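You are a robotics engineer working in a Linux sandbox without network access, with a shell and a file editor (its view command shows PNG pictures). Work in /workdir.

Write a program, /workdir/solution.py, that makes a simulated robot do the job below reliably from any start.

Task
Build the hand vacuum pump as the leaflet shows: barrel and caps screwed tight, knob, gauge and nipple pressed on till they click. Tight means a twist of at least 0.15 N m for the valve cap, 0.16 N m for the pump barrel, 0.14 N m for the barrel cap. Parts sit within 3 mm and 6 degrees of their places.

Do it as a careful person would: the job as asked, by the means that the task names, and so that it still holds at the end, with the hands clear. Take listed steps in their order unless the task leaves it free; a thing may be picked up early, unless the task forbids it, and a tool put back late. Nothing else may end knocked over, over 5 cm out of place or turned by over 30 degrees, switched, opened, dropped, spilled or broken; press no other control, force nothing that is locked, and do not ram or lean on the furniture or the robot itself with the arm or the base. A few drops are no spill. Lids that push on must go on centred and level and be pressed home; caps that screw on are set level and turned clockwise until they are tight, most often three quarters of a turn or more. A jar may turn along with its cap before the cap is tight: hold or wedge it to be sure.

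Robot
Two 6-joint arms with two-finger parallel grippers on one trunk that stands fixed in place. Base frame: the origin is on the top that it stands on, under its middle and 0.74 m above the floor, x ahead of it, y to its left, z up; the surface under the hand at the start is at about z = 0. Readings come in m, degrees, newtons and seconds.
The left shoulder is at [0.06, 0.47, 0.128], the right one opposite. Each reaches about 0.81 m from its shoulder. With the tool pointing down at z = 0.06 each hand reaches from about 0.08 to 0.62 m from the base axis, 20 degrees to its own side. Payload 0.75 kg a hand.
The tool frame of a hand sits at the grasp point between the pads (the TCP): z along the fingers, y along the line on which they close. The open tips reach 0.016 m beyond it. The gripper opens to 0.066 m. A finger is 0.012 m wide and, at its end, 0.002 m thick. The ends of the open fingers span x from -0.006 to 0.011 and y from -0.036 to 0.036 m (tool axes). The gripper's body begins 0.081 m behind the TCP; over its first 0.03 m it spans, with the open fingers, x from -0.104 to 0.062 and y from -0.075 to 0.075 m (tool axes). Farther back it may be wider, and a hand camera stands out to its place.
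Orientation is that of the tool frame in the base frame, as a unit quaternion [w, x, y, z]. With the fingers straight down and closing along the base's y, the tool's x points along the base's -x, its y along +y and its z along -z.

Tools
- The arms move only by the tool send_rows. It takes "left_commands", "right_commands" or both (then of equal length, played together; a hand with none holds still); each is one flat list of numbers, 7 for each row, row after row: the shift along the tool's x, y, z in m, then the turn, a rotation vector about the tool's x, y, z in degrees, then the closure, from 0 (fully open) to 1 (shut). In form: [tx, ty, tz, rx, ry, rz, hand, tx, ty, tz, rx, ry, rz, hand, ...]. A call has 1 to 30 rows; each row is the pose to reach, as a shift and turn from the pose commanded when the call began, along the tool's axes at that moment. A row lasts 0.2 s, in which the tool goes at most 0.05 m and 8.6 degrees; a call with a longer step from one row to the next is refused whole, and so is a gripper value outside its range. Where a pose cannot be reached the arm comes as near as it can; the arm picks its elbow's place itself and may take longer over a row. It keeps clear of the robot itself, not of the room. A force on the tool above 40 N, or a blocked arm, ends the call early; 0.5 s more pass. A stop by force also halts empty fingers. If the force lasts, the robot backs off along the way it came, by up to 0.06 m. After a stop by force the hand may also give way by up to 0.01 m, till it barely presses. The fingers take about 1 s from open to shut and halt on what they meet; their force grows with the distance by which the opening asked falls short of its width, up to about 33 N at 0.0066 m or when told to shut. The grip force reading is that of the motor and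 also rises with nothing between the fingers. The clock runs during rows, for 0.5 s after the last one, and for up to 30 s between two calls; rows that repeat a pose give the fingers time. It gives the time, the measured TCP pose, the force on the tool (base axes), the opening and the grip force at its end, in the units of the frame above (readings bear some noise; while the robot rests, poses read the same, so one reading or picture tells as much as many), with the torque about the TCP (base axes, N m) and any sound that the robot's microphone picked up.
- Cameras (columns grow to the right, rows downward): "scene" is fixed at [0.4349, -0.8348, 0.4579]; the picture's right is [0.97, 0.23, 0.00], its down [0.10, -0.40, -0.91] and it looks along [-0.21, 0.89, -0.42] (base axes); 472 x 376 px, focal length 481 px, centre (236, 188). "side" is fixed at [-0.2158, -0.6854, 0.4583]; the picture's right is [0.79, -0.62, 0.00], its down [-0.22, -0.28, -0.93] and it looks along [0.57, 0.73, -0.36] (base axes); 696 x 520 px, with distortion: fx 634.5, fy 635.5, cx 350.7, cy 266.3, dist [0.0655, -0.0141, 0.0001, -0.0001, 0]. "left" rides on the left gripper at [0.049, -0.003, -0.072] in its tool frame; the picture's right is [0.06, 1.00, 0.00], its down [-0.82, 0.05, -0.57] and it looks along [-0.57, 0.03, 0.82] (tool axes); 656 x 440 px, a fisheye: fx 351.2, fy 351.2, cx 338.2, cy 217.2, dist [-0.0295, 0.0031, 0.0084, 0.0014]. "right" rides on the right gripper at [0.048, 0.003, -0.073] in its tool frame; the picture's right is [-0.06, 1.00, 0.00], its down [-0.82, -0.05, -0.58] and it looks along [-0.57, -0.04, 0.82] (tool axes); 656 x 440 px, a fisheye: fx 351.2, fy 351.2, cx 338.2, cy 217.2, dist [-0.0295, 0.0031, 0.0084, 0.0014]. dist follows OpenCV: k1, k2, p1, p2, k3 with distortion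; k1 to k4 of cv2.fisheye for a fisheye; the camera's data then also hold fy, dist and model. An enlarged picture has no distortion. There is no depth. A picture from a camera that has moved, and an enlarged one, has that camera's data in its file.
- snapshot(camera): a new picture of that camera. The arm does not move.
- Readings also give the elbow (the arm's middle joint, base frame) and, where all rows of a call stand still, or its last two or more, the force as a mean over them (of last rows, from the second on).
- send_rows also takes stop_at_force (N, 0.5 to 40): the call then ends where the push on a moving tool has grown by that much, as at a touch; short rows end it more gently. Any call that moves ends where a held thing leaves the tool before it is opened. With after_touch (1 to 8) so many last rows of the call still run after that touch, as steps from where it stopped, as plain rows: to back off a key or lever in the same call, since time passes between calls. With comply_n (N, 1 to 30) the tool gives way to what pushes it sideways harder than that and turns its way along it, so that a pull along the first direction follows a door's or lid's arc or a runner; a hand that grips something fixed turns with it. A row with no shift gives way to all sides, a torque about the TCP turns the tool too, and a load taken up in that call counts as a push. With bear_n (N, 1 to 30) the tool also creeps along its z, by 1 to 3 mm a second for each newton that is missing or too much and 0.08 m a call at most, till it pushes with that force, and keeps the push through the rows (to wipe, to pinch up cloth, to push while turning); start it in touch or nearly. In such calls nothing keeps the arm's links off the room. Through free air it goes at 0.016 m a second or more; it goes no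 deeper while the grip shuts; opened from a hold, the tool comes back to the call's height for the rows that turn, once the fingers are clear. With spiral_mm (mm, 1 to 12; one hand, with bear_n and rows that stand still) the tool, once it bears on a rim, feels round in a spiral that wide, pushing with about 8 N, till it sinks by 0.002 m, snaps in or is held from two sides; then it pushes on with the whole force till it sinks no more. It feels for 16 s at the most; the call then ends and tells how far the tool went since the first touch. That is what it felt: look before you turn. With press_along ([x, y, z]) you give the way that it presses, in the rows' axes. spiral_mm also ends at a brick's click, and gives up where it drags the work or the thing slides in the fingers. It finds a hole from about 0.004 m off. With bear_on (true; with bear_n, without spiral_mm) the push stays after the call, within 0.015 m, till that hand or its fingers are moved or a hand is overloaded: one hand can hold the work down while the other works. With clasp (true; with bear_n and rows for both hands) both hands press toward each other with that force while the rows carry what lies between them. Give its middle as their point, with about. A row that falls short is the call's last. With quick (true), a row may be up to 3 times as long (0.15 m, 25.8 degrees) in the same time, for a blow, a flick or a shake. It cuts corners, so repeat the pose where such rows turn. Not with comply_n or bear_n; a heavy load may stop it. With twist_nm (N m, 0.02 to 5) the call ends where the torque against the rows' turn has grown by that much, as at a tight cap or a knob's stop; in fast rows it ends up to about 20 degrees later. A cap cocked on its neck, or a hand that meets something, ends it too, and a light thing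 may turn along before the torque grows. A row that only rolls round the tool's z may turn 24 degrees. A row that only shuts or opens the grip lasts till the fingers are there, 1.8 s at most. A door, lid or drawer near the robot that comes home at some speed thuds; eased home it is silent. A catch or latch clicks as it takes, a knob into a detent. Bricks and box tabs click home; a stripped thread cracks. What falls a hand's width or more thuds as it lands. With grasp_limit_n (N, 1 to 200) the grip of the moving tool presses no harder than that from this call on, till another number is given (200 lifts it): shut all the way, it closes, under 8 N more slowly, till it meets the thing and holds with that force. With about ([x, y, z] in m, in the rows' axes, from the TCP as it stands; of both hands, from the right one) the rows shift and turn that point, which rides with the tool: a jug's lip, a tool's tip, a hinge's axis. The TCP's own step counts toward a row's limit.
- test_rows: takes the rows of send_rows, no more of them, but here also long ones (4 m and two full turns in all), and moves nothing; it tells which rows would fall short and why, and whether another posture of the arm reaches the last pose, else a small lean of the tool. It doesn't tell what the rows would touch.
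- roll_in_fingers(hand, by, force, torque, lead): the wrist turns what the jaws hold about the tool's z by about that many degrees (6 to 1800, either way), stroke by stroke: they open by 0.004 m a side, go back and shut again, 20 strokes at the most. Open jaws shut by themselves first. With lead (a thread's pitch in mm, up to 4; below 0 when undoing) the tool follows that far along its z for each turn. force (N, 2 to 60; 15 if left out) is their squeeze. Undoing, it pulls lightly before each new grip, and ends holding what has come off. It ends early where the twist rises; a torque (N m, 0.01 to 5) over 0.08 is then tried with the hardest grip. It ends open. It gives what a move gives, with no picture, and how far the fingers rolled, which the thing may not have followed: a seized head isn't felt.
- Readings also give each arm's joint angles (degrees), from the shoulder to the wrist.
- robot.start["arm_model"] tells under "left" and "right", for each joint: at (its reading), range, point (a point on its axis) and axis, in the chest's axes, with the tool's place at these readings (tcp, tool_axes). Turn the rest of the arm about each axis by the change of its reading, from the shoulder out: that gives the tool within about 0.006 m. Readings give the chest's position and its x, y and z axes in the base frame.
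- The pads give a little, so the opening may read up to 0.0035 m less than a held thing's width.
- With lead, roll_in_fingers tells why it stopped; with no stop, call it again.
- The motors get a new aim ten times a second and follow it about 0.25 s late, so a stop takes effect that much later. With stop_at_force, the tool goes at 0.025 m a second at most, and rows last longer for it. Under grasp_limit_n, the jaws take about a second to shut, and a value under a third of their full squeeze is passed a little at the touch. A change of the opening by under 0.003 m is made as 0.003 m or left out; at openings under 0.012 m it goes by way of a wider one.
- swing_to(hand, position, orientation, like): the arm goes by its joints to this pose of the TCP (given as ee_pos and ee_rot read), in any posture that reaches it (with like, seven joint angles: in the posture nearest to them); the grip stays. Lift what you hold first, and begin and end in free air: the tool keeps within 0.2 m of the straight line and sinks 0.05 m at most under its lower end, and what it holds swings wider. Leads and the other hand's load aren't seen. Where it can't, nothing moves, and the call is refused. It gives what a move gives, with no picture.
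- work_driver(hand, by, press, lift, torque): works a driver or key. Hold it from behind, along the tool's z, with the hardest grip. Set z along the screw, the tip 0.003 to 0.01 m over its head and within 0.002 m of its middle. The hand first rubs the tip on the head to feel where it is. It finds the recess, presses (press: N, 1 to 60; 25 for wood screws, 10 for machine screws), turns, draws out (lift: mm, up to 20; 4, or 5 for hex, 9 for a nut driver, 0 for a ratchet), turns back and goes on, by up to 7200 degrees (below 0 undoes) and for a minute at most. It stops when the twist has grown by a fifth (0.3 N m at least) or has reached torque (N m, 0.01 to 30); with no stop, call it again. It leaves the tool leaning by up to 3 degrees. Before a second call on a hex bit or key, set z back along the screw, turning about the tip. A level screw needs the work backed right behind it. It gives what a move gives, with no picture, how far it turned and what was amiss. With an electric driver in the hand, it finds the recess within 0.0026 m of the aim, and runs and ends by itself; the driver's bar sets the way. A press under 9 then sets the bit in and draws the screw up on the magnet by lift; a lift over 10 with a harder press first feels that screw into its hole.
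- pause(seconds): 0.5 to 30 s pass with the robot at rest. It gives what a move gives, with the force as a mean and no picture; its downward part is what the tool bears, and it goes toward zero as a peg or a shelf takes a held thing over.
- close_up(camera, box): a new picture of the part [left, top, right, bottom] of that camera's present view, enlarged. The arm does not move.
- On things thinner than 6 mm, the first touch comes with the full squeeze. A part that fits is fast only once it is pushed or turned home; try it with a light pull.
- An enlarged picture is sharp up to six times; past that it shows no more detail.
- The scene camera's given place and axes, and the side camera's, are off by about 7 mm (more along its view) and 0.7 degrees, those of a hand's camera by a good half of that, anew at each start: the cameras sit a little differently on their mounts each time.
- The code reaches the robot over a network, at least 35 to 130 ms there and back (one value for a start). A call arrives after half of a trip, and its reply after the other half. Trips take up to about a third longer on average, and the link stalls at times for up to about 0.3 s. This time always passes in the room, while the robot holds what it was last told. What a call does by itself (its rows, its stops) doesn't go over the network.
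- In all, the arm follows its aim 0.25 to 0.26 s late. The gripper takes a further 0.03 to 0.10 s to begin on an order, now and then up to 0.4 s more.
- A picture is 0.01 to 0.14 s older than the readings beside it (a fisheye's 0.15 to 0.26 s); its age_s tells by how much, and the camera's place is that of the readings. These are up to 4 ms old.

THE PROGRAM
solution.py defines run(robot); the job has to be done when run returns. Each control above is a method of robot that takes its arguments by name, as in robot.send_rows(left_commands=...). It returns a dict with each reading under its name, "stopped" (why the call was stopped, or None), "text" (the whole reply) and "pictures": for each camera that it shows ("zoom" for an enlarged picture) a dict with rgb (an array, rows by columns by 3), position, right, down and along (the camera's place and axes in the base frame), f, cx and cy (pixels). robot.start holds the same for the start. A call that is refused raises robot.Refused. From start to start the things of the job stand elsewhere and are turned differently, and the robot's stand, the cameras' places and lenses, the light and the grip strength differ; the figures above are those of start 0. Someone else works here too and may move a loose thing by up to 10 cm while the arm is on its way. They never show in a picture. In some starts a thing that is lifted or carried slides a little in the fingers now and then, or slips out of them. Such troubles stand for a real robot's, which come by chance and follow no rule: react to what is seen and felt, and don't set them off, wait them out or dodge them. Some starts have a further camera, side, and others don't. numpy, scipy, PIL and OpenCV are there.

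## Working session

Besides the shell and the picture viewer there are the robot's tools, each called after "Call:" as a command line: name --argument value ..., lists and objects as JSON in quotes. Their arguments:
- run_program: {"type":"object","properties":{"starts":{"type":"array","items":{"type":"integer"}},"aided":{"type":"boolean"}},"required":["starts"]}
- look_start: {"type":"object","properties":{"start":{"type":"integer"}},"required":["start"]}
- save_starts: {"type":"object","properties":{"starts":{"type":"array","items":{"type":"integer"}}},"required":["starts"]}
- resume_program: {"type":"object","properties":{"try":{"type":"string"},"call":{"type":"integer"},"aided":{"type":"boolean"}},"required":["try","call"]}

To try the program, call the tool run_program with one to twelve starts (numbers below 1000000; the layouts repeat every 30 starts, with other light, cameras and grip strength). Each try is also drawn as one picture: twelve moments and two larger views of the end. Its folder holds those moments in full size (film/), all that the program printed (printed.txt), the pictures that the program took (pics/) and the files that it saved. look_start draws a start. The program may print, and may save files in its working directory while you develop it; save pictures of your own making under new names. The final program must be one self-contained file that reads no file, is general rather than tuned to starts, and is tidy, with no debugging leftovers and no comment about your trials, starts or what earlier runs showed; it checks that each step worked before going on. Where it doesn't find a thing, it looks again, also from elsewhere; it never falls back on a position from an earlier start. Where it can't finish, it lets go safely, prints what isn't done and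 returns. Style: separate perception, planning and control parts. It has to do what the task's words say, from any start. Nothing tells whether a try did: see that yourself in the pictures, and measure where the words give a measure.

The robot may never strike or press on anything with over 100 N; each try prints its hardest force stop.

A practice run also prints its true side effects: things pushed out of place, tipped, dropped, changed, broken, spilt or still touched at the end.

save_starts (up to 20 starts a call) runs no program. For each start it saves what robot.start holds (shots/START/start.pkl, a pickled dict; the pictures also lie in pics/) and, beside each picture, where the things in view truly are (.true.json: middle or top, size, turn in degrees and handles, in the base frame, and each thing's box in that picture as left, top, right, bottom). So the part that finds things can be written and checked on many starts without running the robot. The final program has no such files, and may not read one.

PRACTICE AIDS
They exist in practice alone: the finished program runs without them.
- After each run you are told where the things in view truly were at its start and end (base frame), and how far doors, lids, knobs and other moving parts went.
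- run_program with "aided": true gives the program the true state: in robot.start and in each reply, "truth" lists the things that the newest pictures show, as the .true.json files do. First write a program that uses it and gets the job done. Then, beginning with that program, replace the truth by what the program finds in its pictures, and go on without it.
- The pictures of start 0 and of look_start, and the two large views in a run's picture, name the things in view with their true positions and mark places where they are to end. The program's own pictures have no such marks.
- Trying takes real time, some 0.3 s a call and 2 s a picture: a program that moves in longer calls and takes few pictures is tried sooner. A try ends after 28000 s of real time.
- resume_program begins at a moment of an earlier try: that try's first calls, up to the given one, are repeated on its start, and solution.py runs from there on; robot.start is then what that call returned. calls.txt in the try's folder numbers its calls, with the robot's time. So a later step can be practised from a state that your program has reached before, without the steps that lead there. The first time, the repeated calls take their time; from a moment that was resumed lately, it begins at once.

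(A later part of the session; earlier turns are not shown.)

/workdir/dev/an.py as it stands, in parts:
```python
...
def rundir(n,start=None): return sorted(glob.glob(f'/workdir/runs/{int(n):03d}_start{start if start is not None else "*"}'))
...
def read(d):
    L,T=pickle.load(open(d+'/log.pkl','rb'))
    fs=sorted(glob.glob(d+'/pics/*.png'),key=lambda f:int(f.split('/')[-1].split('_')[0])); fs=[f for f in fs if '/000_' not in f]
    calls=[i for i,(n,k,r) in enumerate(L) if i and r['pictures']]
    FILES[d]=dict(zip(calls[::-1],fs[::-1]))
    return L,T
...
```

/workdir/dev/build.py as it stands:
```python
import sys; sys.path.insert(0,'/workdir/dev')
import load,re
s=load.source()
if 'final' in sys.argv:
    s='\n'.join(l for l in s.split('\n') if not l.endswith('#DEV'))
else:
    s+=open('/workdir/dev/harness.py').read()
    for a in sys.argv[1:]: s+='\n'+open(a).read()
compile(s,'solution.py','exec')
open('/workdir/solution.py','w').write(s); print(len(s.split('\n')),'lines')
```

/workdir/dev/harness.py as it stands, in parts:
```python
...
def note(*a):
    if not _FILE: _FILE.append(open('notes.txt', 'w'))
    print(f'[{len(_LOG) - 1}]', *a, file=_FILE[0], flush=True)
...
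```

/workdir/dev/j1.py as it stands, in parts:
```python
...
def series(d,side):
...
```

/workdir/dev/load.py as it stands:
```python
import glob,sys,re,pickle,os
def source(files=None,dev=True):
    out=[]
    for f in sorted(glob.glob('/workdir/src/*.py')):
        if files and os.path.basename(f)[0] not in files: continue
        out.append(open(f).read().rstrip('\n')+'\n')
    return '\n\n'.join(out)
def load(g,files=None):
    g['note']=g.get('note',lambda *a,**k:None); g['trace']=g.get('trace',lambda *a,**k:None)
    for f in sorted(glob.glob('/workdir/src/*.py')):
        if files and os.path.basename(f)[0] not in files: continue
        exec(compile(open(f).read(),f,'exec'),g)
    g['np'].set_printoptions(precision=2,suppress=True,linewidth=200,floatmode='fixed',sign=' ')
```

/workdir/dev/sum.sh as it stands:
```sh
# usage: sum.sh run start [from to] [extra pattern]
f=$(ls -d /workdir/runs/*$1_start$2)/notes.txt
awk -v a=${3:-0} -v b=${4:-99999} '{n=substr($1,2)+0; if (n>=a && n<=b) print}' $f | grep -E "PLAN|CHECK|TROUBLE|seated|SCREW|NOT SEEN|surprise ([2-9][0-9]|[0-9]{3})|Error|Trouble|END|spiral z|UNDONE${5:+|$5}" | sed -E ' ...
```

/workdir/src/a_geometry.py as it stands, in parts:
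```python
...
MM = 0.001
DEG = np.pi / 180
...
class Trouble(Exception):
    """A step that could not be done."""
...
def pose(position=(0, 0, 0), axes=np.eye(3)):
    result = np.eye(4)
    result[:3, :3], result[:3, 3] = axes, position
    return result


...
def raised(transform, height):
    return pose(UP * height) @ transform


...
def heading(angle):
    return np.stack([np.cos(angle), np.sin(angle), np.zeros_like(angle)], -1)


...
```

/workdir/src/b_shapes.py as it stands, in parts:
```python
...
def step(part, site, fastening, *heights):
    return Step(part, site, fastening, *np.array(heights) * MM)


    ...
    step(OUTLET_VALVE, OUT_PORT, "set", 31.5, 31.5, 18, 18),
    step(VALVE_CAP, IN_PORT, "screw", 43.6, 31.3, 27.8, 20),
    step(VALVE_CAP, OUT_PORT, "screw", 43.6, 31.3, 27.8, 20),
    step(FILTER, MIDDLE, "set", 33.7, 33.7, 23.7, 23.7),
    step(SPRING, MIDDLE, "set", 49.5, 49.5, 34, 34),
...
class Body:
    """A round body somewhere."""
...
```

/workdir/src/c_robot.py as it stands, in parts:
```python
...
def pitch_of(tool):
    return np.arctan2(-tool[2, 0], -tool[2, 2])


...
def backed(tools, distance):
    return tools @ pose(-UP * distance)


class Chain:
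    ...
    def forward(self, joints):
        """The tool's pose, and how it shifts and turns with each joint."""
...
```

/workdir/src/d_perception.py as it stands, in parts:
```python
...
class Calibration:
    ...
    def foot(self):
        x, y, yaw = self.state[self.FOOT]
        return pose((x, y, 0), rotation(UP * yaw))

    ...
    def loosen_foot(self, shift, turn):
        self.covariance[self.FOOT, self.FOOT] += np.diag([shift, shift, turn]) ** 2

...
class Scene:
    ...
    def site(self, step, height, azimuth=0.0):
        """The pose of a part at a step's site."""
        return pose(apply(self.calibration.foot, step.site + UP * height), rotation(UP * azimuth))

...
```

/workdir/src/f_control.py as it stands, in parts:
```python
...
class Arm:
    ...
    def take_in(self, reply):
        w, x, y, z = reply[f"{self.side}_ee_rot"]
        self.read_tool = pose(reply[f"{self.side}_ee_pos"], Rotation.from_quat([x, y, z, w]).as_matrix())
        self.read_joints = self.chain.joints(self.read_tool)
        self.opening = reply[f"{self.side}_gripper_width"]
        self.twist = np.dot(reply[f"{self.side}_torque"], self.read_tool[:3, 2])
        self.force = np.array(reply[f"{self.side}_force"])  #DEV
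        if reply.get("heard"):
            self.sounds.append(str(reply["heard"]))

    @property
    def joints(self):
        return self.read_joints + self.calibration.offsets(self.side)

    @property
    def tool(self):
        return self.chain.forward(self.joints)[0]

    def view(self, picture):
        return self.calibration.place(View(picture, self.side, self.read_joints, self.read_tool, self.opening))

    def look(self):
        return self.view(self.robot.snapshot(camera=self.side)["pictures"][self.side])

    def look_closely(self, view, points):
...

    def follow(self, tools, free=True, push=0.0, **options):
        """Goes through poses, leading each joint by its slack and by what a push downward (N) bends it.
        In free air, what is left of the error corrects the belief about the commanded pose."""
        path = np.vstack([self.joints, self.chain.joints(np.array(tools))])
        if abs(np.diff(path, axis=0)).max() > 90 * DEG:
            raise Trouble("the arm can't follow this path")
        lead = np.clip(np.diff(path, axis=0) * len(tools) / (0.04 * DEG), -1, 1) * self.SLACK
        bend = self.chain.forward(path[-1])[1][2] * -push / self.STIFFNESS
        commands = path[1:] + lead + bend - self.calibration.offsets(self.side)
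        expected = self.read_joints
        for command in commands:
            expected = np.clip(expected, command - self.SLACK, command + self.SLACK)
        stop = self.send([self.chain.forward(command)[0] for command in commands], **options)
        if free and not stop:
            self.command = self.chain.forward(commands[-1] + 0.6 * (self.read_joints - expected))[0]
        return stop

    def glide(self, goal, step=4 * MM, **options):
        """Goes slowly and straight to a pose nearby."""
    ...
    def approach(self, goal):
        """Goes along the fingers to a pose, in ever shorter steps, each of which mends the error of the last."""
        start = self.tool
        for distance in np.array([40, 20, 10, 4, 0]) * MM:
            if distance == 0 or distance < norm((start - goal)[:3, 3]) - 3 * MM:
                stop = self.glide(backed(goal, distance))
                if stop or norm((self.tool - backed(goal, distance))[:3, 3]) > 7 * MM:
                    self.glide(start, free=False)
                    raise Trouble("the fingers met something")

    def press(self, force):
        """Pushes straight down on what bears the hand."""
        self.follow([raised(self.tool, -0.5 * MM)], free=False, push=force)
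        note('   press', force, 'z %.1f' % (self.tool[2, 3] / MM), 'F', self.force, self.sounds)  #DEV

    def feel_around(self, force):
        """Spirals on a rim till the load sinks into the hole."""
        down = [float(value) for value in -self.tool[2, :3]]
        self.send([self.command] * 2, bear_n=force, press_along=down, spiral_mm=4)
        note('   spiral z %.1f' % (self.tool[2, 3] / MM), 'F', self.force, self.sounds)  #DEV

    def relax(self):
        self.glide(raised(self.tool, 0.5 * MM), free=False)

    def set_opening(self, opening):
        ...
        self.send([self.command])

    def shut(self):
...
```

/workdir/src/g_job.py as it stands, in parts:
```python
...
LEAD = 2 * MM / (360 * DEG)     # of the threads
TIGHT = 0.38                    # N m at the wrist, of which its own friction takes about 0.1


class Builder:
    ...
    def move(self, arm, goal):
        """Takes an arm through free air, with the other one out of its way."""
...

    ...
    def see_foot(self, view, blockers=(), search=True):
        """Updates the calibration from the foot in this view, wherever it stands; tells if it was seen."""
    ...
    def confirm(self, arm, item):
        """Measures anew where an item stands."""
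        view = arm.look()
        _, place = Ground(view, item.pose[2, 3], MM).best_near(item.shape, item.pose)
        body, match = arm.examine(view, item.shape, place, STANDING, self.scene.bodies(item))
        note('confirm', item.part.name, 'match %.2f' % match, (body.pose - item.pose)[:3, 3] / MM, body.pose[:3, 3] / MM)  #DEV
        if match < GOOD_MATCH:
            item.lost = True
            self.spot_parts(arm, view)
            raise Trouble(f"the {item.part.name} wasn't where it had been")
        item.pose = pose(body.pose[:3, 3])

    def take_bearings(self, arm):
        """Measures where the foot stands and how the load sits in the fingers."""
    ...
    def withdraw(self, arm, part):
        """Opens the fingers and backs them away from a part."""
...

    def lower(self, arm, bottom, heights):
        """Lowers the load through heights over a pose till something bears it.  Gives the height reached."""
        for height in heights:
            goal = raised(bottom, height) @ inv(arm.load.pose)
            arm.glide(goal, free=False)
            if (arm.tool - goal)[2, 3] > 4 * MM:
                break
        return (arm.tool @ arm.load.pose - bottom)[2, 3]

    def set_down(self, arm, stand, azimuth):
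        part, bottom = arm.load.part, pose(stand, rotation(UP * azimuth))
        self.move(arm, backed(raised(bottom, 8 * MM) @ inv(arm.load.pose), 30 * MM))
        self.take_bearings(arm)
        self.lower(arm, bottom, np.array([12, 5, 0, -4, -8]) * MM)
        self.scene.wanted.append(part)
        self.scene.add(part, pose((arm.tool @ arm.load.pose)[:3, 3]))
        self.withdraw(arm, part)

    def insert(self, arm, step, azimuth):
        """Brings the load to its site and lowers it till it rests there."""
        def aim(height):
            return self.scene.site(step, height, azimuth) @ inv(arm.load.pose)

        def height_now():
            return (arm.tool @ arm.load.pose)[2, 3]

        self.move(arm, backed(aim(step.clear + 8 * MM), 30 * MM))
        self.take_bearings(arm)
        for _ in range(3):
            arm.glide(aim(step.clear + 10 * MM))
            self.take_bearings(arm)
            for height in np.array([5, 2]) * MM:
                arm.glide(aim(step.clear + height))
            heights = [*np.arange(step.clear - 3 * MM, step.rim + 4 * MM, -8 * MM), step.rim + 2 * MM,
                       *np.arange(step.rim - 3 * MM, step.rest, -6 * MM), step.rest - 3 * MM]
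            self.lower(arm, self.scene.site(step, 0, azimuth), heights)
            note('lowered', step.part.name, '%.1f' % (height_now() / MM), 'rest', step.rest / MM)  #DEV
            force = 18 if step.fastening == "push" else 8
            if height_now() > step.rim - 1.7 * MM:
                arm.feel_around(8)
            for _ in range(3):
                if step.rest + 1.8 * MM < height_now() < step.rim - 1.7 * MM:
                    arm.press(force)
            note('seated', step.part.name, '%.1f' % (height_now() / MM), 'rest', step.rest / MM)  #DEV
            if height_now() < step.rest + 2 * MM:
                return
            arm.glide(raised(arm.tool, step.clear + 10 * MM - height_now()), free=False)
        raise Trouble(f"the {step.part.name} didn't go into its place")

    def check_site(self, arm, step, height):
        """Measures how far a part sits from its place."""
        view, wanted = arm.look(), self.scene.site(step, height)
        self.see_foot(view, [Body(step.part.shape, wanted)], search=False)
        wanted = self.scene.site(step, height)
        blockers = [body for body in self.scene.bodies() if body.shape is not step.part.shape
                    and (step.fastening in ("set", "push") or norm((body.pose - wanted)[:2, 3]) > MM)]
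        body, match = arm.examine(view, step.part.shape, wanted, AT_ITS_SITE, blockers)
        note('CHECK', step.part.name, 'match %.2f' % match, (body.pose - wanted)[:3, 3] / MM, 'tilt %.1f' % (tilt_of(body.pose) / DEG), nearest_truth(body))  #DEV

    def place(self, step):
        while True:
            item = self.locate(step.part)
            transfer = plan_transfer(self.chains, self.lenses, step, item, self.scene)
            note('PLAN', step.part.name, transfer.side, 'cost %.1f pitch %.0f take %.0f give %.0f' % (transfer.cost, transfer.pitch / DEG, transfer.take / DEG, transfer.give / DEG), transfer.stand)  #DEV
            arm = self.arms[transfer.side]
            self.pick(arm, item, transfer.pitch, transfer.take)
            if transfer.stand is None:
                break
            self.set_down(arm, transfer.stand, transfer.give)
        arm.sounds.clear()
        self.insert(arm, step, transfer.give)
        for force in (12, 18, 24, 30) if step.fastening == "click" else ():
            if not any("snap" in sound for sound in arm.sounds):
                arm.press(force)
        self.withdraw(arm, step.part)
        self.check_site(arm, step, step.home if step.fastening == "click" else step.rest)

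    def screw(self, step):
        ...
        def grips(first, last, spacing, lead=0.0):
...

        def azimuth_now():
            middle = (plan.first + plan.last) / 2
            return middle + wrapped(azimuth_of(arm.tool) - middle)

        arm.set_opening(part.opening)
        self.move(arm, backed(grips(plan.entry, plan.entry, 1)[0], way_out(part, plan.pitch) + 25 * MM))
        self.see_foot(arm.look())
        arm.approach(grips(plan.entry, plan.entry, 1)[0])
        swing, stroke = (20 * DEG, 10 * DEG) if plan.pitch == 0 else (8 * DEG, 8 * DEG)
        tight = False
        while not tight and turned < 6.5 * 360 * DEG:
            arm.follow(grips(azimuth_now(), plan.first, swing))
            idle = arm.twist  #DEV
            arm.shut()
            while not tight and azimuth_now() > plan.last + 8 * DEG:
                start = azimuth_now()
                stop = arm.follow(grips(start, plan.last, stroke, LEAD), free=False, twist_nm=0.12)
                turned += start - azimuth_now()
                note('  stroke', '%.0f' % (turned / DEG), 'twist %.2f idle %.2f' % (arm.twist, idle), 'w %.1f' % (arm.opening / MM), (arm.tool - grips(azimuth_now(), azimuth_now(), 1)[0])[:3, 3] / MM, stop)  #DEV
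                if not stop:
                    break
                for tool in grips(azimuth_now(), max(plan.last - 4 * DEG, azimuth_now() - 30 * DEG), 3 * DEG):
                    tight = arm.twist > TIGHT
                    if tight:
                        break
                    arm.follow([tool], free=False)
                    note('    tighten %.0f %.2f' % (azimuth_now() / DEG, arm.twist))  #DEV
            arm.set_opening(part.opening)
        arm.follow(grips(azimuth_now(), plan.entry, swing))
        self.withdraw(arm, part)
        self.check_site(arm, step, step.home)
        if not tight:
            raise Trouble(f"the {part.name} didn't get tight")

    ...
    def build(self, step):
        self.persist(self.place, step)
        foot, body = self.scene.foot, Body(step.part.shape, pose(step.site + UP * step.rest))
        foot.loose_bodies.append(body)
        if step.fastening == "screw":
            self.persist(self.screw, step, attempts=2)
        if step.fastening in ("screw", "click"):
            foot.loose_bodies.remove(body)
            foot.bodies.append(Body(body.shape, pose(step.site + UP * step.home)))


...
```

Call:
run_program --starts '[40]' --aided true

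```text
start 40: the program ran to its end; ended at 135 s after 142 calls; force stops 0; side effects: none; picture: runs/027_start40/film.png
truly, at the start (base frame, m): pump foot middle [0.344, -0.006, 0.018], turned -7.0 degrees; air filter middle [0.267, 0.214, 0.017], turned -90.0 degrees; inlet valve middle [0.355, 0.213, 0.017], turned -90.0 degrees; outlet valve middle [0.443, 0.213, 0.017], turned -90.0 degrees; piston spring middle [0.27, -0.182, 0.025], turned -90.0 degrees; piston middle [0.446, -0.182, 0.041], turned -90.0 degrees; valve cap middle [0.326, 0.462, 0.015], turned -173.0 degrees; valve cap middle [0.356, 0.309, 0.019], turned -90.0 degrees; pump barrel middle [0.446, -0.278, 0.049], turned -90.0 degrees; barrel cap middle [0.358, -0.278, 0.014], turned -90.0 degrees; pump knob middle [0.358, -0.182, 0.021], turned -90.0 degrees; vacuum gauge middle [0.27, -0.278, 0.019], turned -90.0 degrees; hose nipple middle [0.444, 0.309, 0.021], turned -90.0 degrees; pump barrel tray middle [0.37, -0.23, 0.006], turned -90.0 degrees; pump valve tray middle [0.368, 0.261, 0.006], turned -90.0 degrees; hand pump leaflet middle [0.627, 0.31, 0.133], turned -90.0 degrees
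truly, at the end (base frame, m): pump foot middle [0.344, -0.006, 0.018], turned -7.0 degrees; air filter middle [0.267, 0.214, 0.017], turned -90.0 degrees; inlet valve middle [0.355, 0.213, 0.017], turned -90.0 degrees; outlet valve middle [0.443, 0.213, 0.017], turned -90.0 degrees; piston spring middle [0.27, -0.182, 0.025], turned -90.0 degrees; piston middle [0.446, -0.182, 0.041], turned -90.0 degrees; valve cap middle [0.326, 0.462, 0.015], turned -173.0 degrees; valve cap middle [0.356, 0.309, 0.019], turned -90.0 degrees; pump barrel middle [0.446, -0.278, 0.049], turned -90.0 degrees; barrel cap middle [0.358, -0.278, 0.014], turned -90.0 degrees; pump knob middle [0.358, -0.182, 0.021], turned -90.0 degrees; vacuum gauge middle [0.27, -0.278, 0.019], turned -90.0 degrees; hose nipple middle [0.444, 0.309, 0.021], turned -90.0 degrees; pump barrel tray middle [0.37, -0.23, 0.006], turned -90.0 degrees; pump valve tray middle [0.368, 0.261, 0.006], turned -90.0 degrees; hand pump leaflet middle [0.627, 0.31, 0.133], turned -90.0 degrees
```

```bash
cd /workdir; sed -E 's/ +/ /g; s/\[ /[/g' runs/027_start40/notes.txt | cut -c1-110 | awk 'NR<=62 && (NR<=26 || NR>42)'; sed -E 's/ +/ /g; s/\[ /[/g' runs/027_start40/notes.txt | grep joint | awk '{j=$3; printf "%s:%s ", $4, $(6+j)} NR%20==0 {print ""}' | sed 's/\[//g; s/-0.2:/-/g;s/0.2:/+/g'
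```

```text
[1] move left [280.00 450.00 260.00] az -0 8 [1.10 -0.50 -1.00]
[2] move right [343.00 -15.00 200.00] az 58 12 [0.10 0.80 -1.20]
[3] hold 0 dz -3 lead [-0.00 -0.21 0.38 -0.02 -0.07 -0.14] xyz [0.44 0.92 0.12]
[4] creep [-0.01 -0.04 0.10 0.00 -0.06 -0.01]
[5] hold 0 dz -3 lead [0.01 -0.34 0.64 -0.03 -0.20 -0.13] xyz [0.74 1.22 0.32]
[6] creep [-0.01 -0.03 0.10 0.00 -0.06 -0.01]
[7] hold 0 dz -3 lead [-0.02 -0.37 0.47 0.02 -0.16 -0.15] xyz [0.54 1.02 -0.88]
[8] creep [-0.01 0.03 0.30 -0.04 -0.18 -0.01]
[9] hold 0 dz -3 lead [0.02 -0.49 0.87 0.02 -0.44 -0.12] xyz [0.94 1.12 0.12]
[10] creep [-0.00 0.04 -0.04 0.00 0.01 -0.00]
[11] hold 0 dz -3 lead [0.02 -0.61 0.93 0.02 -0.38 -0.12] xyz [1.24 1.52 -0.58]
[12] creep [0.00 -0.04 0.09 -0.00 -0.05 0.00]
[13] hold 0 dz -3 lead [0.03 -0.60 0.23 -0.06 -0.05 -0.01] xyz [0.64 0.82 -4.28]
[14] creep [0.00 -0.01 0.05 0.00 -0.04 -0.00]
[15] hold 0 dz -3 lead [0.05 -0.68 0.26 -0.06 0.00 0.01] xyz [0.94 1.02 -4.88]
[16] creep [0.01 -0.08 0.15 -0.06 -0.17 0.01]
[17] hold 0 dz -3 lead [0.02 -0.66 0.45 -0.00 -0.11 -0.02] xyz [0.94 1.22 -3.68]
[18] creep [-0.01 -0.03 0.05 0.00 -0.03 -0.06]
[19] hold 0 dz -3 lead [0.04 -0.74 0.14 -0.02 0.02 0.00] xyz [0.84 0.72 -6.08]
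[20] creep [0.00 -0.04 0.06 -0.00 -0.03 0.00]
[21] hold 0 dz -3 lead [0.02 -0.65 0.38 -0.01 -0.04 0.04] xyz [0.94 1.22 -3.98]
[22] creep [0.04 0.06 -0.11 -0.11 0.11 0.10]
[23] hold 0 dz 3 lead [0.02 -0.64 -0.19 0.03 0.09 -0.02] xyz [0.34 0.02 -6.98]
[24] creep [0.02 -0.09 0.11 -0.06 -0.11 0.02]
[25] hold 0 dz 3 lead [0.00 -0.55 -0.48 0.06 -0.11 -0.04] xyz [-0.56 -1.38 -7.88]
[26] creep [0.03 -0.06 0.02 -0.06 -0.06 0.03]
[43] hold 2 dz -3 lead [0.02 0.27 -0.41 0.06 0.18 0.04] xyz [-0.06 -0.88 0.32]
[44] hold 2 dz -3 lead [0.00 0.19 0.06 0.13 0.15 0.03] xyz [0.64 0.12 2.22]
[45] hold 2 dz -3 lead [-0.00 0.14 -0.46 0.12 0.47 0.02] xyz [0.44 -0.08 -1.08]
[46] hold 2 dz -3 lead [-0.04 0.11 -0.51 0.17 0.39 -0.02] xyz [0.04 -0.28 -1.68]
[47] hold 2 dz -3 lead [0.02 -0.11 -0.16 0.05 0.05 -0.01] xyz [0.24 -0.38 -1.88]
[48] hold 2 dz -3 lead [0.00 -0.03 -0.05 0.12 0.23 0.02] xyz [0.74 0.32 -0.48]
[49] hold 2 dz -3 lead [-0.00 -0.10 -0.09 0.12 0.33 0.01] xyz [0.84 0.62 -1.28]
[50] hold 2 dz -3 lead [0.00 -0.23 -0.11 0.05 0.12 0.02] xyz [0.34 0.12 -2.68]
[51] hold 2 dz -3 lead [-0.01 -0.21 -0.18 0.11 0.28 0.01] xyz [0.54 0.32 -2.88]
[52] hold 2 dz -3 lead [0.01 -0.24 0.39 0.06 -0.11 0.03] xyz [0.84 0.72 -0.08]
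[53] hold 2 dz 3 lead [-0.01 -0.24 -0.16 0.11 0.30 0.01] xyz [0.64 0.42 -3.08]
[54] hold 2 dz 3 lead [0.00 -0.17 -0.81 0.09 0.34 -0.04] xyz [-0.36 -1.18 -5.98]
[55] hold 2 dz 3 lead [-0.01 -0.00 -1.21 0.13 0.42 -0.05] xyz [-0.86 -2.08 -6.68]
[56] hold 2 dz 3 lead [0.01 -0.05 -1.41 0.07 0.57 -0.03] xyz [-0.86 -2.08 -8.18]
[57] hold 2 dz 3 lead [-0.01 0.11 -1.45 0.13 0.56 -0.04] xyz [-0.96 -2.28 -6.98]
[58] hold 2 dz 3 lead [0.05 0.24 -1.44 0.03 0.47 0.02] xyz [-0.96 -2.68 -5.68]
[59] hold 2 dz 3 lead [0.01 0.28 -1.34 0.09 0.43 -0.03] xyz [-1.06 -2.38 -4.78]
[60] hold 2 dz 3 lead [-0.01 0.35 -1.07 0.15 0.19 -0.04] xyz [-1.06 -2.48 -2.68]
[61] hold 2 dz 3 lead [-0.02 0.53 -1.45 0.15 0.39 -0.04] xyz [-1.36 -2.88 -3.08]
[62] hold 2 dz 3 lead [-0.01 0.72 -1.61 0.16 0.62 -0.03] xyz [-1.16 -2.78 -2.08]
+0.23 +0.39 +0.24 +0.42 +0.40 +0.31 +0.28 +0.21 --0.00 --0.20 --0.40 --0.41 --0.39 --0.33 --0.32 --0.39 --0.39 --0.36 --0.27 --0.29 
+0.54 +0.72 +0.70 +0.86 +1.13 +0.99 +1.13 +0.86 -0.35 -0.32 -0.14 --0.07 --0.22 --0.42 --0.58 --0.66 --0.70 --0.82 --0.93 --0.49 
+-0.59 +-0.61 +-0.48 +-0.40 +-0.94 +-0.33 +-0.58 +-0.24 --0.55 --0.65 --0.77 --0.86 --0.60 --0.06 --0.41 --0.51 --0.75 --0.69 --0.45 --0.64 
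+0.67 +0.29 +0.44 +0.58 +-0.13 +0.05 +0.34 +0.32 -0.12 --0.36 -0.24 --0.06 --0.30 --0.23 -0.45 -0.17 -0.47 -0.13 --0.09 -0.08 
```

```bash
cd /workdir/dev; cat > j4.py <<'EOF'
from j1 import *
np.set_printoptions(precision=2,suppress=True,linewidth=220,floatmode='fixed',sign=' ')
d=rundir(27,40)[0]; ch,o=series(d,'right'); L,T=read(d)
for i,seg,c0,cs,q0,q,g,F in o:
    m=np.array(L[i][2]['right_joint angles'])[[0,1,3,4,5,6]]-[0,78.7,11.3,0,0,0]
    if 3<=i<=22 or 103<=i<=142: print(i,'cmd',(cs[-1]/DEG)[[1,2,4]],'motor',m[[1,2,4]],'ik',(q/DEG)[[1,2,4]], 'F',F)
EOF
OMP_NUM_THREADS=1 python3 j4.py
```

```text
3 cmd [-46.25  37.42  90.83] motor [-45.70  36.80  91.00] ik [-45.85  36.84  91.00] F [  7.20  10.90   6.40]
5 cmd [-46.38  38.23  90.16] motor [-45.80  37.30  90.50] ik [-45.85  37.39  90.45] F [  7.10  11.50   5.80]
7 cmd [-46.51  39.01  89.49] motor [-45.80  38.20  89.80] ik [-45.95  38.35  89.74] F [  7.50  12.60   4.40]
9 cmd [-46.62  39.78  88.84] motor [-45.80  38.60  89.30] ik [-45.94  38.72  89.37] F [ 5.40  9.50  3.60]
11 cmd [-46.71  40.52  88.19] motor [-45.80  39.40  88.60] ik [-45.92  39.40  88.66] F [  7.10  11.20   4.90]
13 cmd [-46.80  41.24  87.56] motor [-45.90  40.70  87.70] ik [-46.02  40.83  87.70] F [  9.90  15.00   4.10]
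15 cmd [-46.88  41.95  86.93] motor [-45.90  41.50  87.00] ik [-46.01  41.51  87.01] F [  9.70  15.30   4.50]
17 cmd [-46.94  42.64  86.31] motor [-46.00  41.90  86.50] ik [-46.10  42.01  86.50] F [  8.90  14.30   5.30]
19 cmd [-47.00  43.31  85.69] motor [-46.00  43.00  85.70] ik [-46.08  42.99  85.76] F [ 10.30  15.70   3.30]
21 cmd [-47.04  43.96  85.09] motor [-46.10  43.30  85.30] ik [-46.21  43.41  85.21] F [ 10.20  14.20   4.00]
103 cmd [-46.89  36.77  91.53] motor [-46.30  37.10  91.10] ik [-46.38  37.17  91.16] F [ 11.00  18.00   5.30]
104 cmd [-46.89  36.97  91.53] motor [-46.40  37.30  91.00] ik [-46.46  37.39  91.02] F [  9.50  16.60   4.80]
105 cmd [-46.89  37.17  91.53] motor [-46.40  37.30  91.60] ik [-46.52  37.46  91.51] F [ 3.20  5.00  0.20]
106 cmd [-46.89  37.37  91.53] motor [-46.40  37.30  91.50] ik [-46.59  37.58  91.36] F [  7.40  10.90   3.80]
107 cmd [-46.89  37.56  91.53] motor [-46.40  38.00  90.90] ik [-46.66  38.32  90.70] F [ 10.10  15.60   6.30]
108 cmd [-46.89  37.76  91.53] motor [-46.40  38.00  91.60] ik [-46.42  37.91  91.79] F [-1.40 -3.00 -3.40]
109 cmd [-46.89  37.96  91.53] motor [-46.40  38.00  91.30] ik [-46.68  38.36  91.10] F [  9.40  15.20   5.10]
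110 cmd [-46.89  38.16  91.53] motor [-46.40  38.10  91.70] ik [-46.58  38.22  91.64] F [-0.10  2.30 -2.00]
111 cmd [-46.89  37.96  91.53] motor [-46.40  38.10  91.80] ik [-46.65  38.33  91.70] F [-3.50 -4.30 -5.30]
112 cmd [-46.89  37.76  91.53] motor [-46.50  38.10  91.50] ik [-46.61  38.23  91.47] F [  6.40  10.40   2.20]
113 cmd [-46.89  37.56  91.53] motor [-46.50  38.10  91.70] ik [-46.57  38.15  91.77] F [-4.60 -6.40 -5.90]
114 cmd [-46.89  37.37  91.53] motor [-46.50  37.80  91.70] ik [-46.67  38.04  91.59] F [-2.40 -2.60 -2.60]
115 cmd [-46.89  37.17  91.53] motor [-46.50  37.60  91.70] ik [-46.53  37.58  91.72] F [-2.40 -3.70 -3.50]
116 cmd [-46.89  36.97  91.53] motor [-46.50  36.90  92.00] ik [-46.53  36.84  92.14] F [ -6.40 -11.30  -6.80]
117 cmd [-46.89  36.77  91.53] motor [-46.50  36.90  91.70] ik [-46.62  36.99  91.63] F [-2.20 -3.00 -2.90]
118 cmd [-46.89  36.57  91.53] motor [-46.50  36.80  91.90] ik [-46.61  36.89  91.87] F [-4.80 -8.90 -6.90]
119 cmd [-46.89  36.37  91.52] motor [-46.50  36.80  91.50] ik [-46.62  36.93  91.48] F [ 1.40  2.30  0.30]
120 cmd [-46.90  36.17  91.52] motor [-46.50  36.50  91.70] ik [-46.62  36.67  91.64] F [-1.90 -3.00 -2.60]
121 cmd [-46.90  35.97  91.52] motor [-46.50  36.10  91.90] ik [-46.61  36.23  91.81] F [-6.40 -9.30 -7.30]
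122 cmd [-46.90  35.77  91.52] motor [-46.50  36.10  91.50] ik [-46.64  36.22  91.49] F [ 1.00  1.60  0.20]
123 cmd [-46.90  35.77  91.72] motor [-46.50  36.40  91.20] ik [-46.63  36.46  91.14] F [ 10.40  16.30   5.70]
124 cmd [-46.90  35.77  91.92] motor [-46.50  36.30  91.90] ik [-46.69  36.55  91.73] F [ 0.20 -1.10 -3.30]
125 cmd [-46.90  35.77  92.12] motor [-46.50  36.30  91.90] ik [-46.68  36.49  91.78] F [-0.90 -0.20 -2.80]
126 cmd [-46.90  35.77  92.32] motor [-46.50  36.30  91.90] ik [-46.65  36.40  91.84] F [-1.00 -0.70 -2.70]
127 cmd [-46.90  35.77  92.52] motor [-46.50  35.90  92.80] ik [-46.68  36.03  92.75] F [-5.70 -9.50 -6.50]
128 cmd [-46.90  35.77  92.72] motor [-46.50  35.90  92.80] ik [-46.67  36.00  92.77] F [-1.20 -2.50 -2.40]
129 cmd [-46.90  35.77  92.92] motor [-46.60  35.90  92.70] ik [-46.64  35.96  92.68] F [ 4.50  7.50  0.90]
130 cmd [-46.90  35.77  93.12] motor [-46.60  35.90  93.00] ik [-46.74  36.11  92.90] F [ 1.90  5.10  2.50]
131 cmd [-46.90  35.77  92.92] motor [-46.60  35.90  93.00] ik [-46.74  36.11  92.90] F [ 3.40  5.30  1.90]
132 cmd [-46.90  35.77  92.72] motor [-46.60  35.90  93.10] ik [-46.62  35.86  93.17] F [-4.70 -5.90 -4.80]
133 cmd [-46.90  35.77  92.52] motor [-46.60  35.90  92.50] ik [-46.79  36.16  92.37] F [ 4.10  5.60  1.80]
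134 cmd [-46.90  35.77  92.32] motor [-46.60  35.90  92.40] ik [-46.67  35.94  92.48] F [ 4.20  8.20  3.20]
135 cmd [-46.90  35.77  92.12] motor [-46.60  35.90  92.40] ik [-46.65  35.88  92.51] F [-4.30 -9.10 -5.90]
136 cmd [-46.90  35.77  91.92] motor [-46.60  35.90  92.40] ik [-46.82  36.16  92.24] F [-2.30 -3.10 -2.20]
137 cmd [-46.90  35.77  91.72] motor [-46.60  36.00  91.50] ik [-46.80  36.20  91.37] F [  6.60  10.30   4.40]
138 cmd [-46.90  35.77  91.52] motor [-46.60  36.00  91.50] ik [-46.77  36.13  91.44] F [ 2.40  3.90  0.80]
139 cmd [-46.90  35.77  91.32] motor [-46.60  36.10  91.10] ik [-46.85  36.36  90.95] F [  8.20  12.70   5.50]
140 cmd [-46.90  35.77  91.12] motor [-46.60  36.10  90.90] ik [-46.69  36.06  91.08] F [  6.20  10.00   3.30]
141 cmd [-46.90  35.77  90.92] motor [-46.70  36.10  90.90] ik [-46.68  36.03  91.11] F [ 1.50  3.00  0.20]
142 cmd [-46.90  35.77  90.72] motor [-46.70  36.10  90.90] ik [-46.91  36.42  90.73] F [-3.70 -4.30 -2.90]
```

```bash
cd /workdir/dev; cat > j5.py <<'EOF'
from an import *
import re
rows=[]
for d in rundir(25)+rundir(26):
    L,T=read(d)
    prev=-9
    for l in open(d+'/notes.txt'):
        m=re.match(r'\[(\d+)\]\s+glide (\w+) \[([^\]]*)\]',l)
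        if m:
            i=int(m[1]); e=np.array(m[3].split(),float); q=L[i][2][m[2]+'_joint angles']; b=q[0]*DEG
            if abs(e).max()<3.9 and prev==i-1: rows.append((q[3]-11.3,e[0]*np.cos(b)+e[1]*np.sin(b),-e[0]*np.sin(b)+e[1]*np.cos(b),e[2]))
            prev=i
R=np.array(rows)
for a,b in ((25,45),(45,60),(60,75),(75,95),(95,150)):
    s=R[(R[:,0]>=a)&(R[:,0]<b)]; print(a,b,len(s),'rms radial %.2f tang %.2f z %.2f'%tuple(np.sqrt((s[:,1:]**2).mean(0))),'mean',s[:,1:].mean(0).round(2))
EOF
OMP_NUM_THREADS=1 python3 j5.py
```

```text
25 45 51 rms radial 0.60 tang 0.66 z 1.92 mean [ 0.02 -0.19 -0.11]
45 60 40 rms radial 0.57 tang 0.67 z 1.78 mean [-0.03  0.00  0.51]
60 75 21 rms radial 0.42 tang 0.59 z 1.58 mean [-0.03  0.25  0.63]
75 95 17 rms radial 0.71 tang 0.82 z 1.40 mean [-0.11 -0.01  0.27]
95 150 26 rms radial 0.48 tang 0.43 z 0.55 mean [ 0.07  0.11 -0.05]
```

```bash
cd /workdir; grep -hE "lowered|seated|CHECK|spiral z|press " runs/025_start*/notes.txt runs/026_start*/notes.txt | grep -vE "piston [0-9]|barrel cap" | sed -E 's/ +/ /g; s/\[ /[/g; s/F \[.*\] \[/[/; s/TRUE [a-z ]+\[[^]]*\]//' | cut -c1-80 | grep -vE "lowered (in|out)let|seated (in|out)let" | head -90
```

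```text
[92] CHECK inlet valve match 0.88 [-0.14 0.26 -0.72] tilt 0.2  z 18 tilt 0
[121] CHECK outlet valve match 0.95 [-0.01 -0.33 -0.16] tilt 0.8  z 18 tilt 0
[146] lowered valve cap 28.0 rest 27.8
[146] seated valve cap 28.0 rest 27.8
[151] CHECK valve cap match 0.73 [-1.25 -1.15 -4.41] tilt 4.9  z 24 tilt 0
[240] CHECK valve cap match -0.01 [0.27 0.03 0.50] tilt 0.6  z 20 tilt 0
[315] CHECK valve cap match -0.01 [0.04 0.17 -0.62] tilt 0.9  z 20 tilt 0
[90] CHECK inlet valve match 0.96 [-0.51 -0.26 -0.20] tilt 0.4  z 18 tilt 0
[119] CHECK outlet valve match 0.91 [-0.39 -0.13 0.32] tilt 0.4  z 18 tilt 0
[144] lowered valve cap 26.4 rest 27.8
[144] seated valve cap 26.4 rest 27.8
[149] CHECK valve cap match 0.88 [0.57 -0.21 -3.50] tilt 0.9  z 24 tilt 0
[216] CHECK valve cap match -0.01 [0.59 -0.04 0.10] tilt 0.7  z 20 tilt 0
[234] CHECK valve cap match 0.86 [0.65 -0.50 -0.60] tilt 1.2  z 20 tilt 0
[258] lowered valve cap 28.5 rest 27.8
[258] seated valve cap 28.5 rest 27.8
[263] CHECK valve cap match 0.89 [1.07 -1.79 -0.94] tilt 14.6  z 20 tilt 25
[323] CHECK valve cap match 0.89 [0.74 -0.42 -0.76] tilt 0.8  z 20 tilt 0
[347] lowered air filter 29.6 rest 23.7
[348] press 8 z 55.4 []
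[349] press 8 z 52.3 []
[349] seated air filter 22.6 rest 23.7
[354] CHECK air filter match 0.97 [-0.34 0.73 -1.32] tilt 0.5  z 22 tilt 1
[380] lowered piston spring 39.0 rest 34.0
[381] press 8 z 61.0 []
[381] seated piston spring 34.5 rest 34.0
[386] CHECK piston spring match 0.89 [-0.61 -2.16 -0.31] tilt 0.7  z 34 tilt 0
[417] lowered pump barrel 22.1 rest 24.0
[417] seated pump barrel 22.1 rest 24.0
[422] CHECK pump barrel match 0.78 [0.60 1.42 -1.49] tilt 0.9  z 24 tilt 0
[481] CHECK pump barrel match 0.88 [0.26 1.14 -1.45] tilt 0.6  z 18 tilt 0
[507] press 18 z 153.3 []
[508] press 18 z 150.5 []
[509] press 18 z 148.2 []
[519] spiral z 151.3 []
[520] press 18 z 147.7 []
[521] press 18 z 144.7 []
[522] press 18 z 142.1 []
[533] press 18 z 145.6 []
[534] press 18 z 139.8 []
[535] press 18 z 125.4 []
[540] CHECK piston match -0.02 [-0.30 -0.45 -0.52] tilt 1.1  z 87 tilt 79
[567] spiral z 130.1 []
[576] spiral z 135.6 []
[590] spiral z 128.0 []
[591] press 8 z 126.2 []
[725] lowered pump knob 139.8 rest 139.5
[725] seated pump knob 139.8 rest 139.5
[726] press 12 z 154.8 []
[727] press 18 z 152.0 []
[728] press 24 z 151.9 []
[729] press 30 z 151.7 []
[734] CHECK pump knob match -0.00 [0.15 0.01 0.48] tilt 1.0  z 85 tilt 76
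[759] lowered hose nipple 31.5 rest 25.0
[760] press 8 z 48.3 []
[760] seated hose nipple 24.5 rest 25.0
[761] press 12 z 48.1 []
[762] press 18 z 47.8 []
[763] press 24 z 46.4 ['snap']
[768] CHECK hose nipple match 0.96 [1.28 -0.50 -1.70] tilt 1.9  z 24 tilt 0
[793] lowered vacuum gauge 38.4 rest 25.0
[794] spiral z 61.8 []
[795] press 8 z 61.8 []
[796] press 8 z 61.7 []
[797] press 8 z 61.7 []
[797] seated vacuum gauge 29.6 rest 25.0
[805] lowered vacuum gauge 38.9 rest 25.0
[806] spiral z 56.2 []
[806] seated vacuum gauge 24.8 rest 25.0
[807] press 12 z 55.0 []
[808] press 18 z 54.4 ['snap']
[813] CHECK vacuum gauge match 0.97 [0.90 0.69 -0.19] tilt 3.3  z 24 tilt 0
```

```bash
cd /workdir; python3 - <<'EOF'
import re
p='src/f_control.py'; s=open(p).read()
s=s.replace('''self.twist = np.dot(reply''','''self.twist = -np.dot(reply''')
s=s.replace('''    def look(self):
        return self.view(''','''    def look(self):
        self.take_in(self.robot.pause(seconds=0.5))
        return self.view(''')
s=s.replace('''    def follow(self, tools, free=True, push=0.0, **options):
        """Goes through poses, leading each joint by its slack and by what a push downward (N) bends it.
        In free air, what is left of the error corrects the belief about the commanded pose."""''','''    def follow(self, tools, free=np.inf, push=0.0, **options):
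        """Goes through poses, leading each joint by its slack and by what a push downward (N) bends it.
        An error under the given one tells of free air; it then corrects the belief about the commanded pose."""''')
s=s.replace('''        if free and not stop:''','''        if not stop and norm((self.tool - tools[-1])[:3, 3]) < free:''')
s=s.replace('free=False','free=0')
s=s.replace('''    def press(self, force):
        """Pushes straight down on what bears the hand."""
        self.follow([raised(self.tool, -0.5 * MM)], free=0, push=force)
''','''    def press(self, above, force):
        """Pushes straight down on what bears the hand, on the plumb line of a pose.  Gives how far it sank."""
        height = self.tool[2, 3]
        self.follow([raised(above, height - above[2, 3] - depth) for depth in (MM, 2 * MM)], free=0, push=force)
''')
s=s.replace('''        note('   press', force, 'z %.1f' % (self.tool[2, 3] / MM), 'F', self.force, self.sounds)  #DEV
''','''        note('   press', force, 'z %.1f' % (self.tool[2, 3] / MM), (self.tool - above)[:2, 3] / MM, 'F', self.force, 'w %.1f' % (self.opening / MM), self.sounds)  #DEV
        return height - self.tool[2, 3]
''')
s=s[:s.index('    def feel_around')]+s[s.index('    def relax'):]
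s=s.replace('''        lead = np.clip(np.diff(path, axis=0) * len(tools) / (0.04 * DEG), -1, 1) * self.SLACK
        bend = self.chain.forward(path[-1])[1][2] * -push / self.STIFFNESS
''','''        lead = np.clip(np.diff(path, axis=0) * len(tools) / (0.04 * DEG), -1, 1) * self.SLACK
        bend = self.chain.forward(path[-1])[1][2] * -push / self.STIFFNESS
''')
open(p,'w').write(s)

p='src/b_shapes.py'; s=open(p).read()
s=s.replace('43.6, 31.3, 27.8, 20','43.6, 31.3, 24, 20').replace('33.7, 33.7, 23.7, 23.7','33.7, 33.7, 22.5, 22.5')
open(p,'w').write(s)

p='src/g_job.py'; s=open(p).read()
s=s.replace('''TIGHT = 0.38                    # N m at the wrist, of which its own friction takes about 0.1
''','''TIGHT = 0.26                    # N m beyond the twist with which a thread runs
PECKS = np.vstack([np.zeros((2, 3)), heading(np.arange(6) * 120.5 * DEG * 1.25) * 1.5 * MM,
                   heading(np.arange(8) * 135 * DEG) * 2.8 * MM])
''')
s=s.replace('''        view = arm.look()
        self.see_foot(view, [Body(load.shape, view.tool @ load.pose)])
''','''        view = arm.look()
        self.calibration.loosen_foot(MM, 0.3 * DEG)
        self.see_foot(view, [Body(load.shape, view.tool @ load.pose)])
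''')
a=s.index('    def lower(self'); b=s.index('    def set_down')
s=s[:a]+'''    def lower(self, arm, bottom, heights):
        """Lowers the load through heights over a pose till something bears it."""
        for height in heights:
            goal = raised(bottom, height) @ inv(arm.load.pose)
            arm.glide(goal, free=3.5 * MM)
            if (arm.tool - goal)[2, 3] > 4.5 * MM:
                break

'''+s[b:]
a=s.index('    def insert(self'); b=s.index('    def check_site')
s=s[:a]+'''    def insert(self, arm, step, azimuth):
        """Brings the load to its site and lowers it till it rests there.  Caught on a rim, it tries again beside."""
        def aim(height, offset=(0, 0, 0)):
            return pose(offset) @ self.scene.site(step, height, azimuth) @ inv(arm.load.pose)

        def height_now():
            return (arm.tool @ arm.load.pose)[2, 3]

        stations = {*np.arange(step.rest - 3 * MM, step.rim, 7 * MM), *np.arange(step.rim + 2 * MM, step.clear, 7 * MM),
                    step.clear + 2 * MM, step.clear + 5 * MM}
        seated = step.rest + min(3 * MM, (step.rim - step.rest) / 2)
        self.move(arm, backed(aim(step.clear + 8 * MM), 30 * MM))
        self.take_bearings(arm)
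        arm.glide(aim(step.clear + 10 * MM))
        for attempt, offset in enumerate(PECKS):
            self.take_bearings(arm)
            self.lower(arm, pose(offset) @ self.scene.site(step, 0, azimuth),
                       sorted((height for height in stations if height < height_now() - MM), reverse=True))
            note('lowered', step.part.name, '%.1f' % (height_now() / MM), 'rest', step.rest / MM)  #DEV
            for force in (4, 8, 12, 16, 20, 24, 28) if step.fastening == "push" else (4, 8):
                if force > 4 + 2 * attempt and height_now() > step.rim - 2 * MM:
                    break
                while arm.press(aim(0, offset), force) > MM and height_now() > step.rest - 3 * MM:
                    pass
                if height_now() < seated:
                    note('seated', step.part.name, '%.1f' % (height_now() / MM), 'rest', step.rest / MM, 'attempt', attempt, 'force', force)  #DEV
                    return
            note('CAUGHT', step.part.name, '%.1f' % (height_now() / MM), 'rim', step.rim / MM, 'attempt', attempt, 'force', force)  #DEV
            arm.glide(aim(height_now() + 12 * MM), free=6 * MM)
        raise Trouble(f"the {step.part.name} didn't go into its place")

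    def click(self, arm, forces):
        """Presses ever harder till a snap is heard; tells if it was."""
        above = arm.tool
        for force in forces:
            if not arm.heard_snap:
                arm.press(above, force)
        return arm.heard_snap

    def press_home(self, arm, step):
        """Presses on a part with the fingertips."""
        part, pitch = step.part, pitch_of(arm.tool)
        note('FINGERTIPS', part.name)  #DEV

'''+s[b:]
s=s.replace('''        for force in (12, 18, 24, 30) if step.fastening == "click" else ():
            if not any("snap" in sound for sound in arm.sounds):
                arm.press(force)
        self.withdraw(arm, step.part)
''','''        if step.fastening == "click":
            clicked = self.click(arm, (12, 16, 20, 24, 28, 32))
            note('CLICK', step.part.name, clicked)  #DEV
        self.withdraw(arm, step.part)
''')
a=s.index('        swing, stroke = '); b=s.index('        arm.follow(grips(azimuth_now(), plan.entry, swing))')
s=s[:a]+'''        swing, stroke = (20 * DEG, 10 * DEG) if plan.pitch == 0 else (8 * DEG, 8 * DEG)
        tight, running = False, []
        while not tight and turned < 6.5 * 360 * DEG:
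            arm.follow(grips(azimuth_now(), plan.first, swing))
            arm.shut()
            if not -5 * MM < arm.opening - part.grip_width < 4 * MM:
                break
            while not tight and azimuth_now() > plan.last + 8 * DEG:
                start = azimuth_now()
                stop = arm.follow(grips(start, plan.last, stroke, LEAD), free=0, twist_nm=0.12)
                turned += start - azimuth_now()
                note('  stroke', '%.0f' % (turned / DEG), 'twist %.2f' % arm.twist, 'w %.1f' % (arm.opening / MM), (arm.tool - grips(azimuth_now(), azimuth_now(), 1)[0])[:3, 3] / MM, stop)  #DEV
                if not stop:
                    running.append(arm.twist)
                    break
                for tool in grips(azimuth_now(), max(plan.last - 4 * DEG, azimuth_now() - 30 * DEG), 3 * DEG):
                    arm.follow([tool], free=0)
                    note('    tighten %.0f %.2f' % (azimuth_now() / DEG, arm.twist))  #DEV
                    tight = arm.twist > np.median([0.14, *running]) + TIGHT
                    if tight:
                        note('TIGHT', part.name, 'turned %.0f twist %.2f running %.2f' % (turned / DEG, arm.twist, np.median([0.14, *running])))  #DEV
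                        break
            arm.set_opening(part.opening)
'''+s[b:]
s=s.replace('''        if step.fastening in ("screw", "click"):
            foot.loose''','''        if step.fastening != "set":
            foot.loose''')
open(p,'w').write(s)
p='src/f_control.py'; s=open(p).read()
s=s.replace('''    def view(self, picture):''','''    @property
    def heard_snap(self):
        return any("snap" in sound for sound in self.sounds)

    def view(self, picture):''')
open(p,'w').write(s)
EOF
grep -n "free=" src/g_job.py; sed -i 's/PLAN|CHECK/PLAN|CAUGHT|TIGHT|CLICK|CHECK/; s/|spiral z//' dev/sum.sh; python3 dev/build.py
```

```text
186:            arm.glide(goal, free=3.5 * MM)
227:            arm.glide(aim(height_now() + 12 * MM), free=6 * MM)
298:                stop = arm.follow(grips(start, plan.last, stroke, LEAD), free=0, twist_nm=0.12)
305:                    arm.follow([tool], free=0)
1663 lines
```

```bash
cd /workdir; sed -i 's/heading(np.arange(6) \* 120.5 \* DEG \* 1.25)/heading(np.array([0, 180, 60, 240, 120, 300]) * DEG)/' src/g_job.py; python3 dev/build.py
```

```text
1663 lines
```

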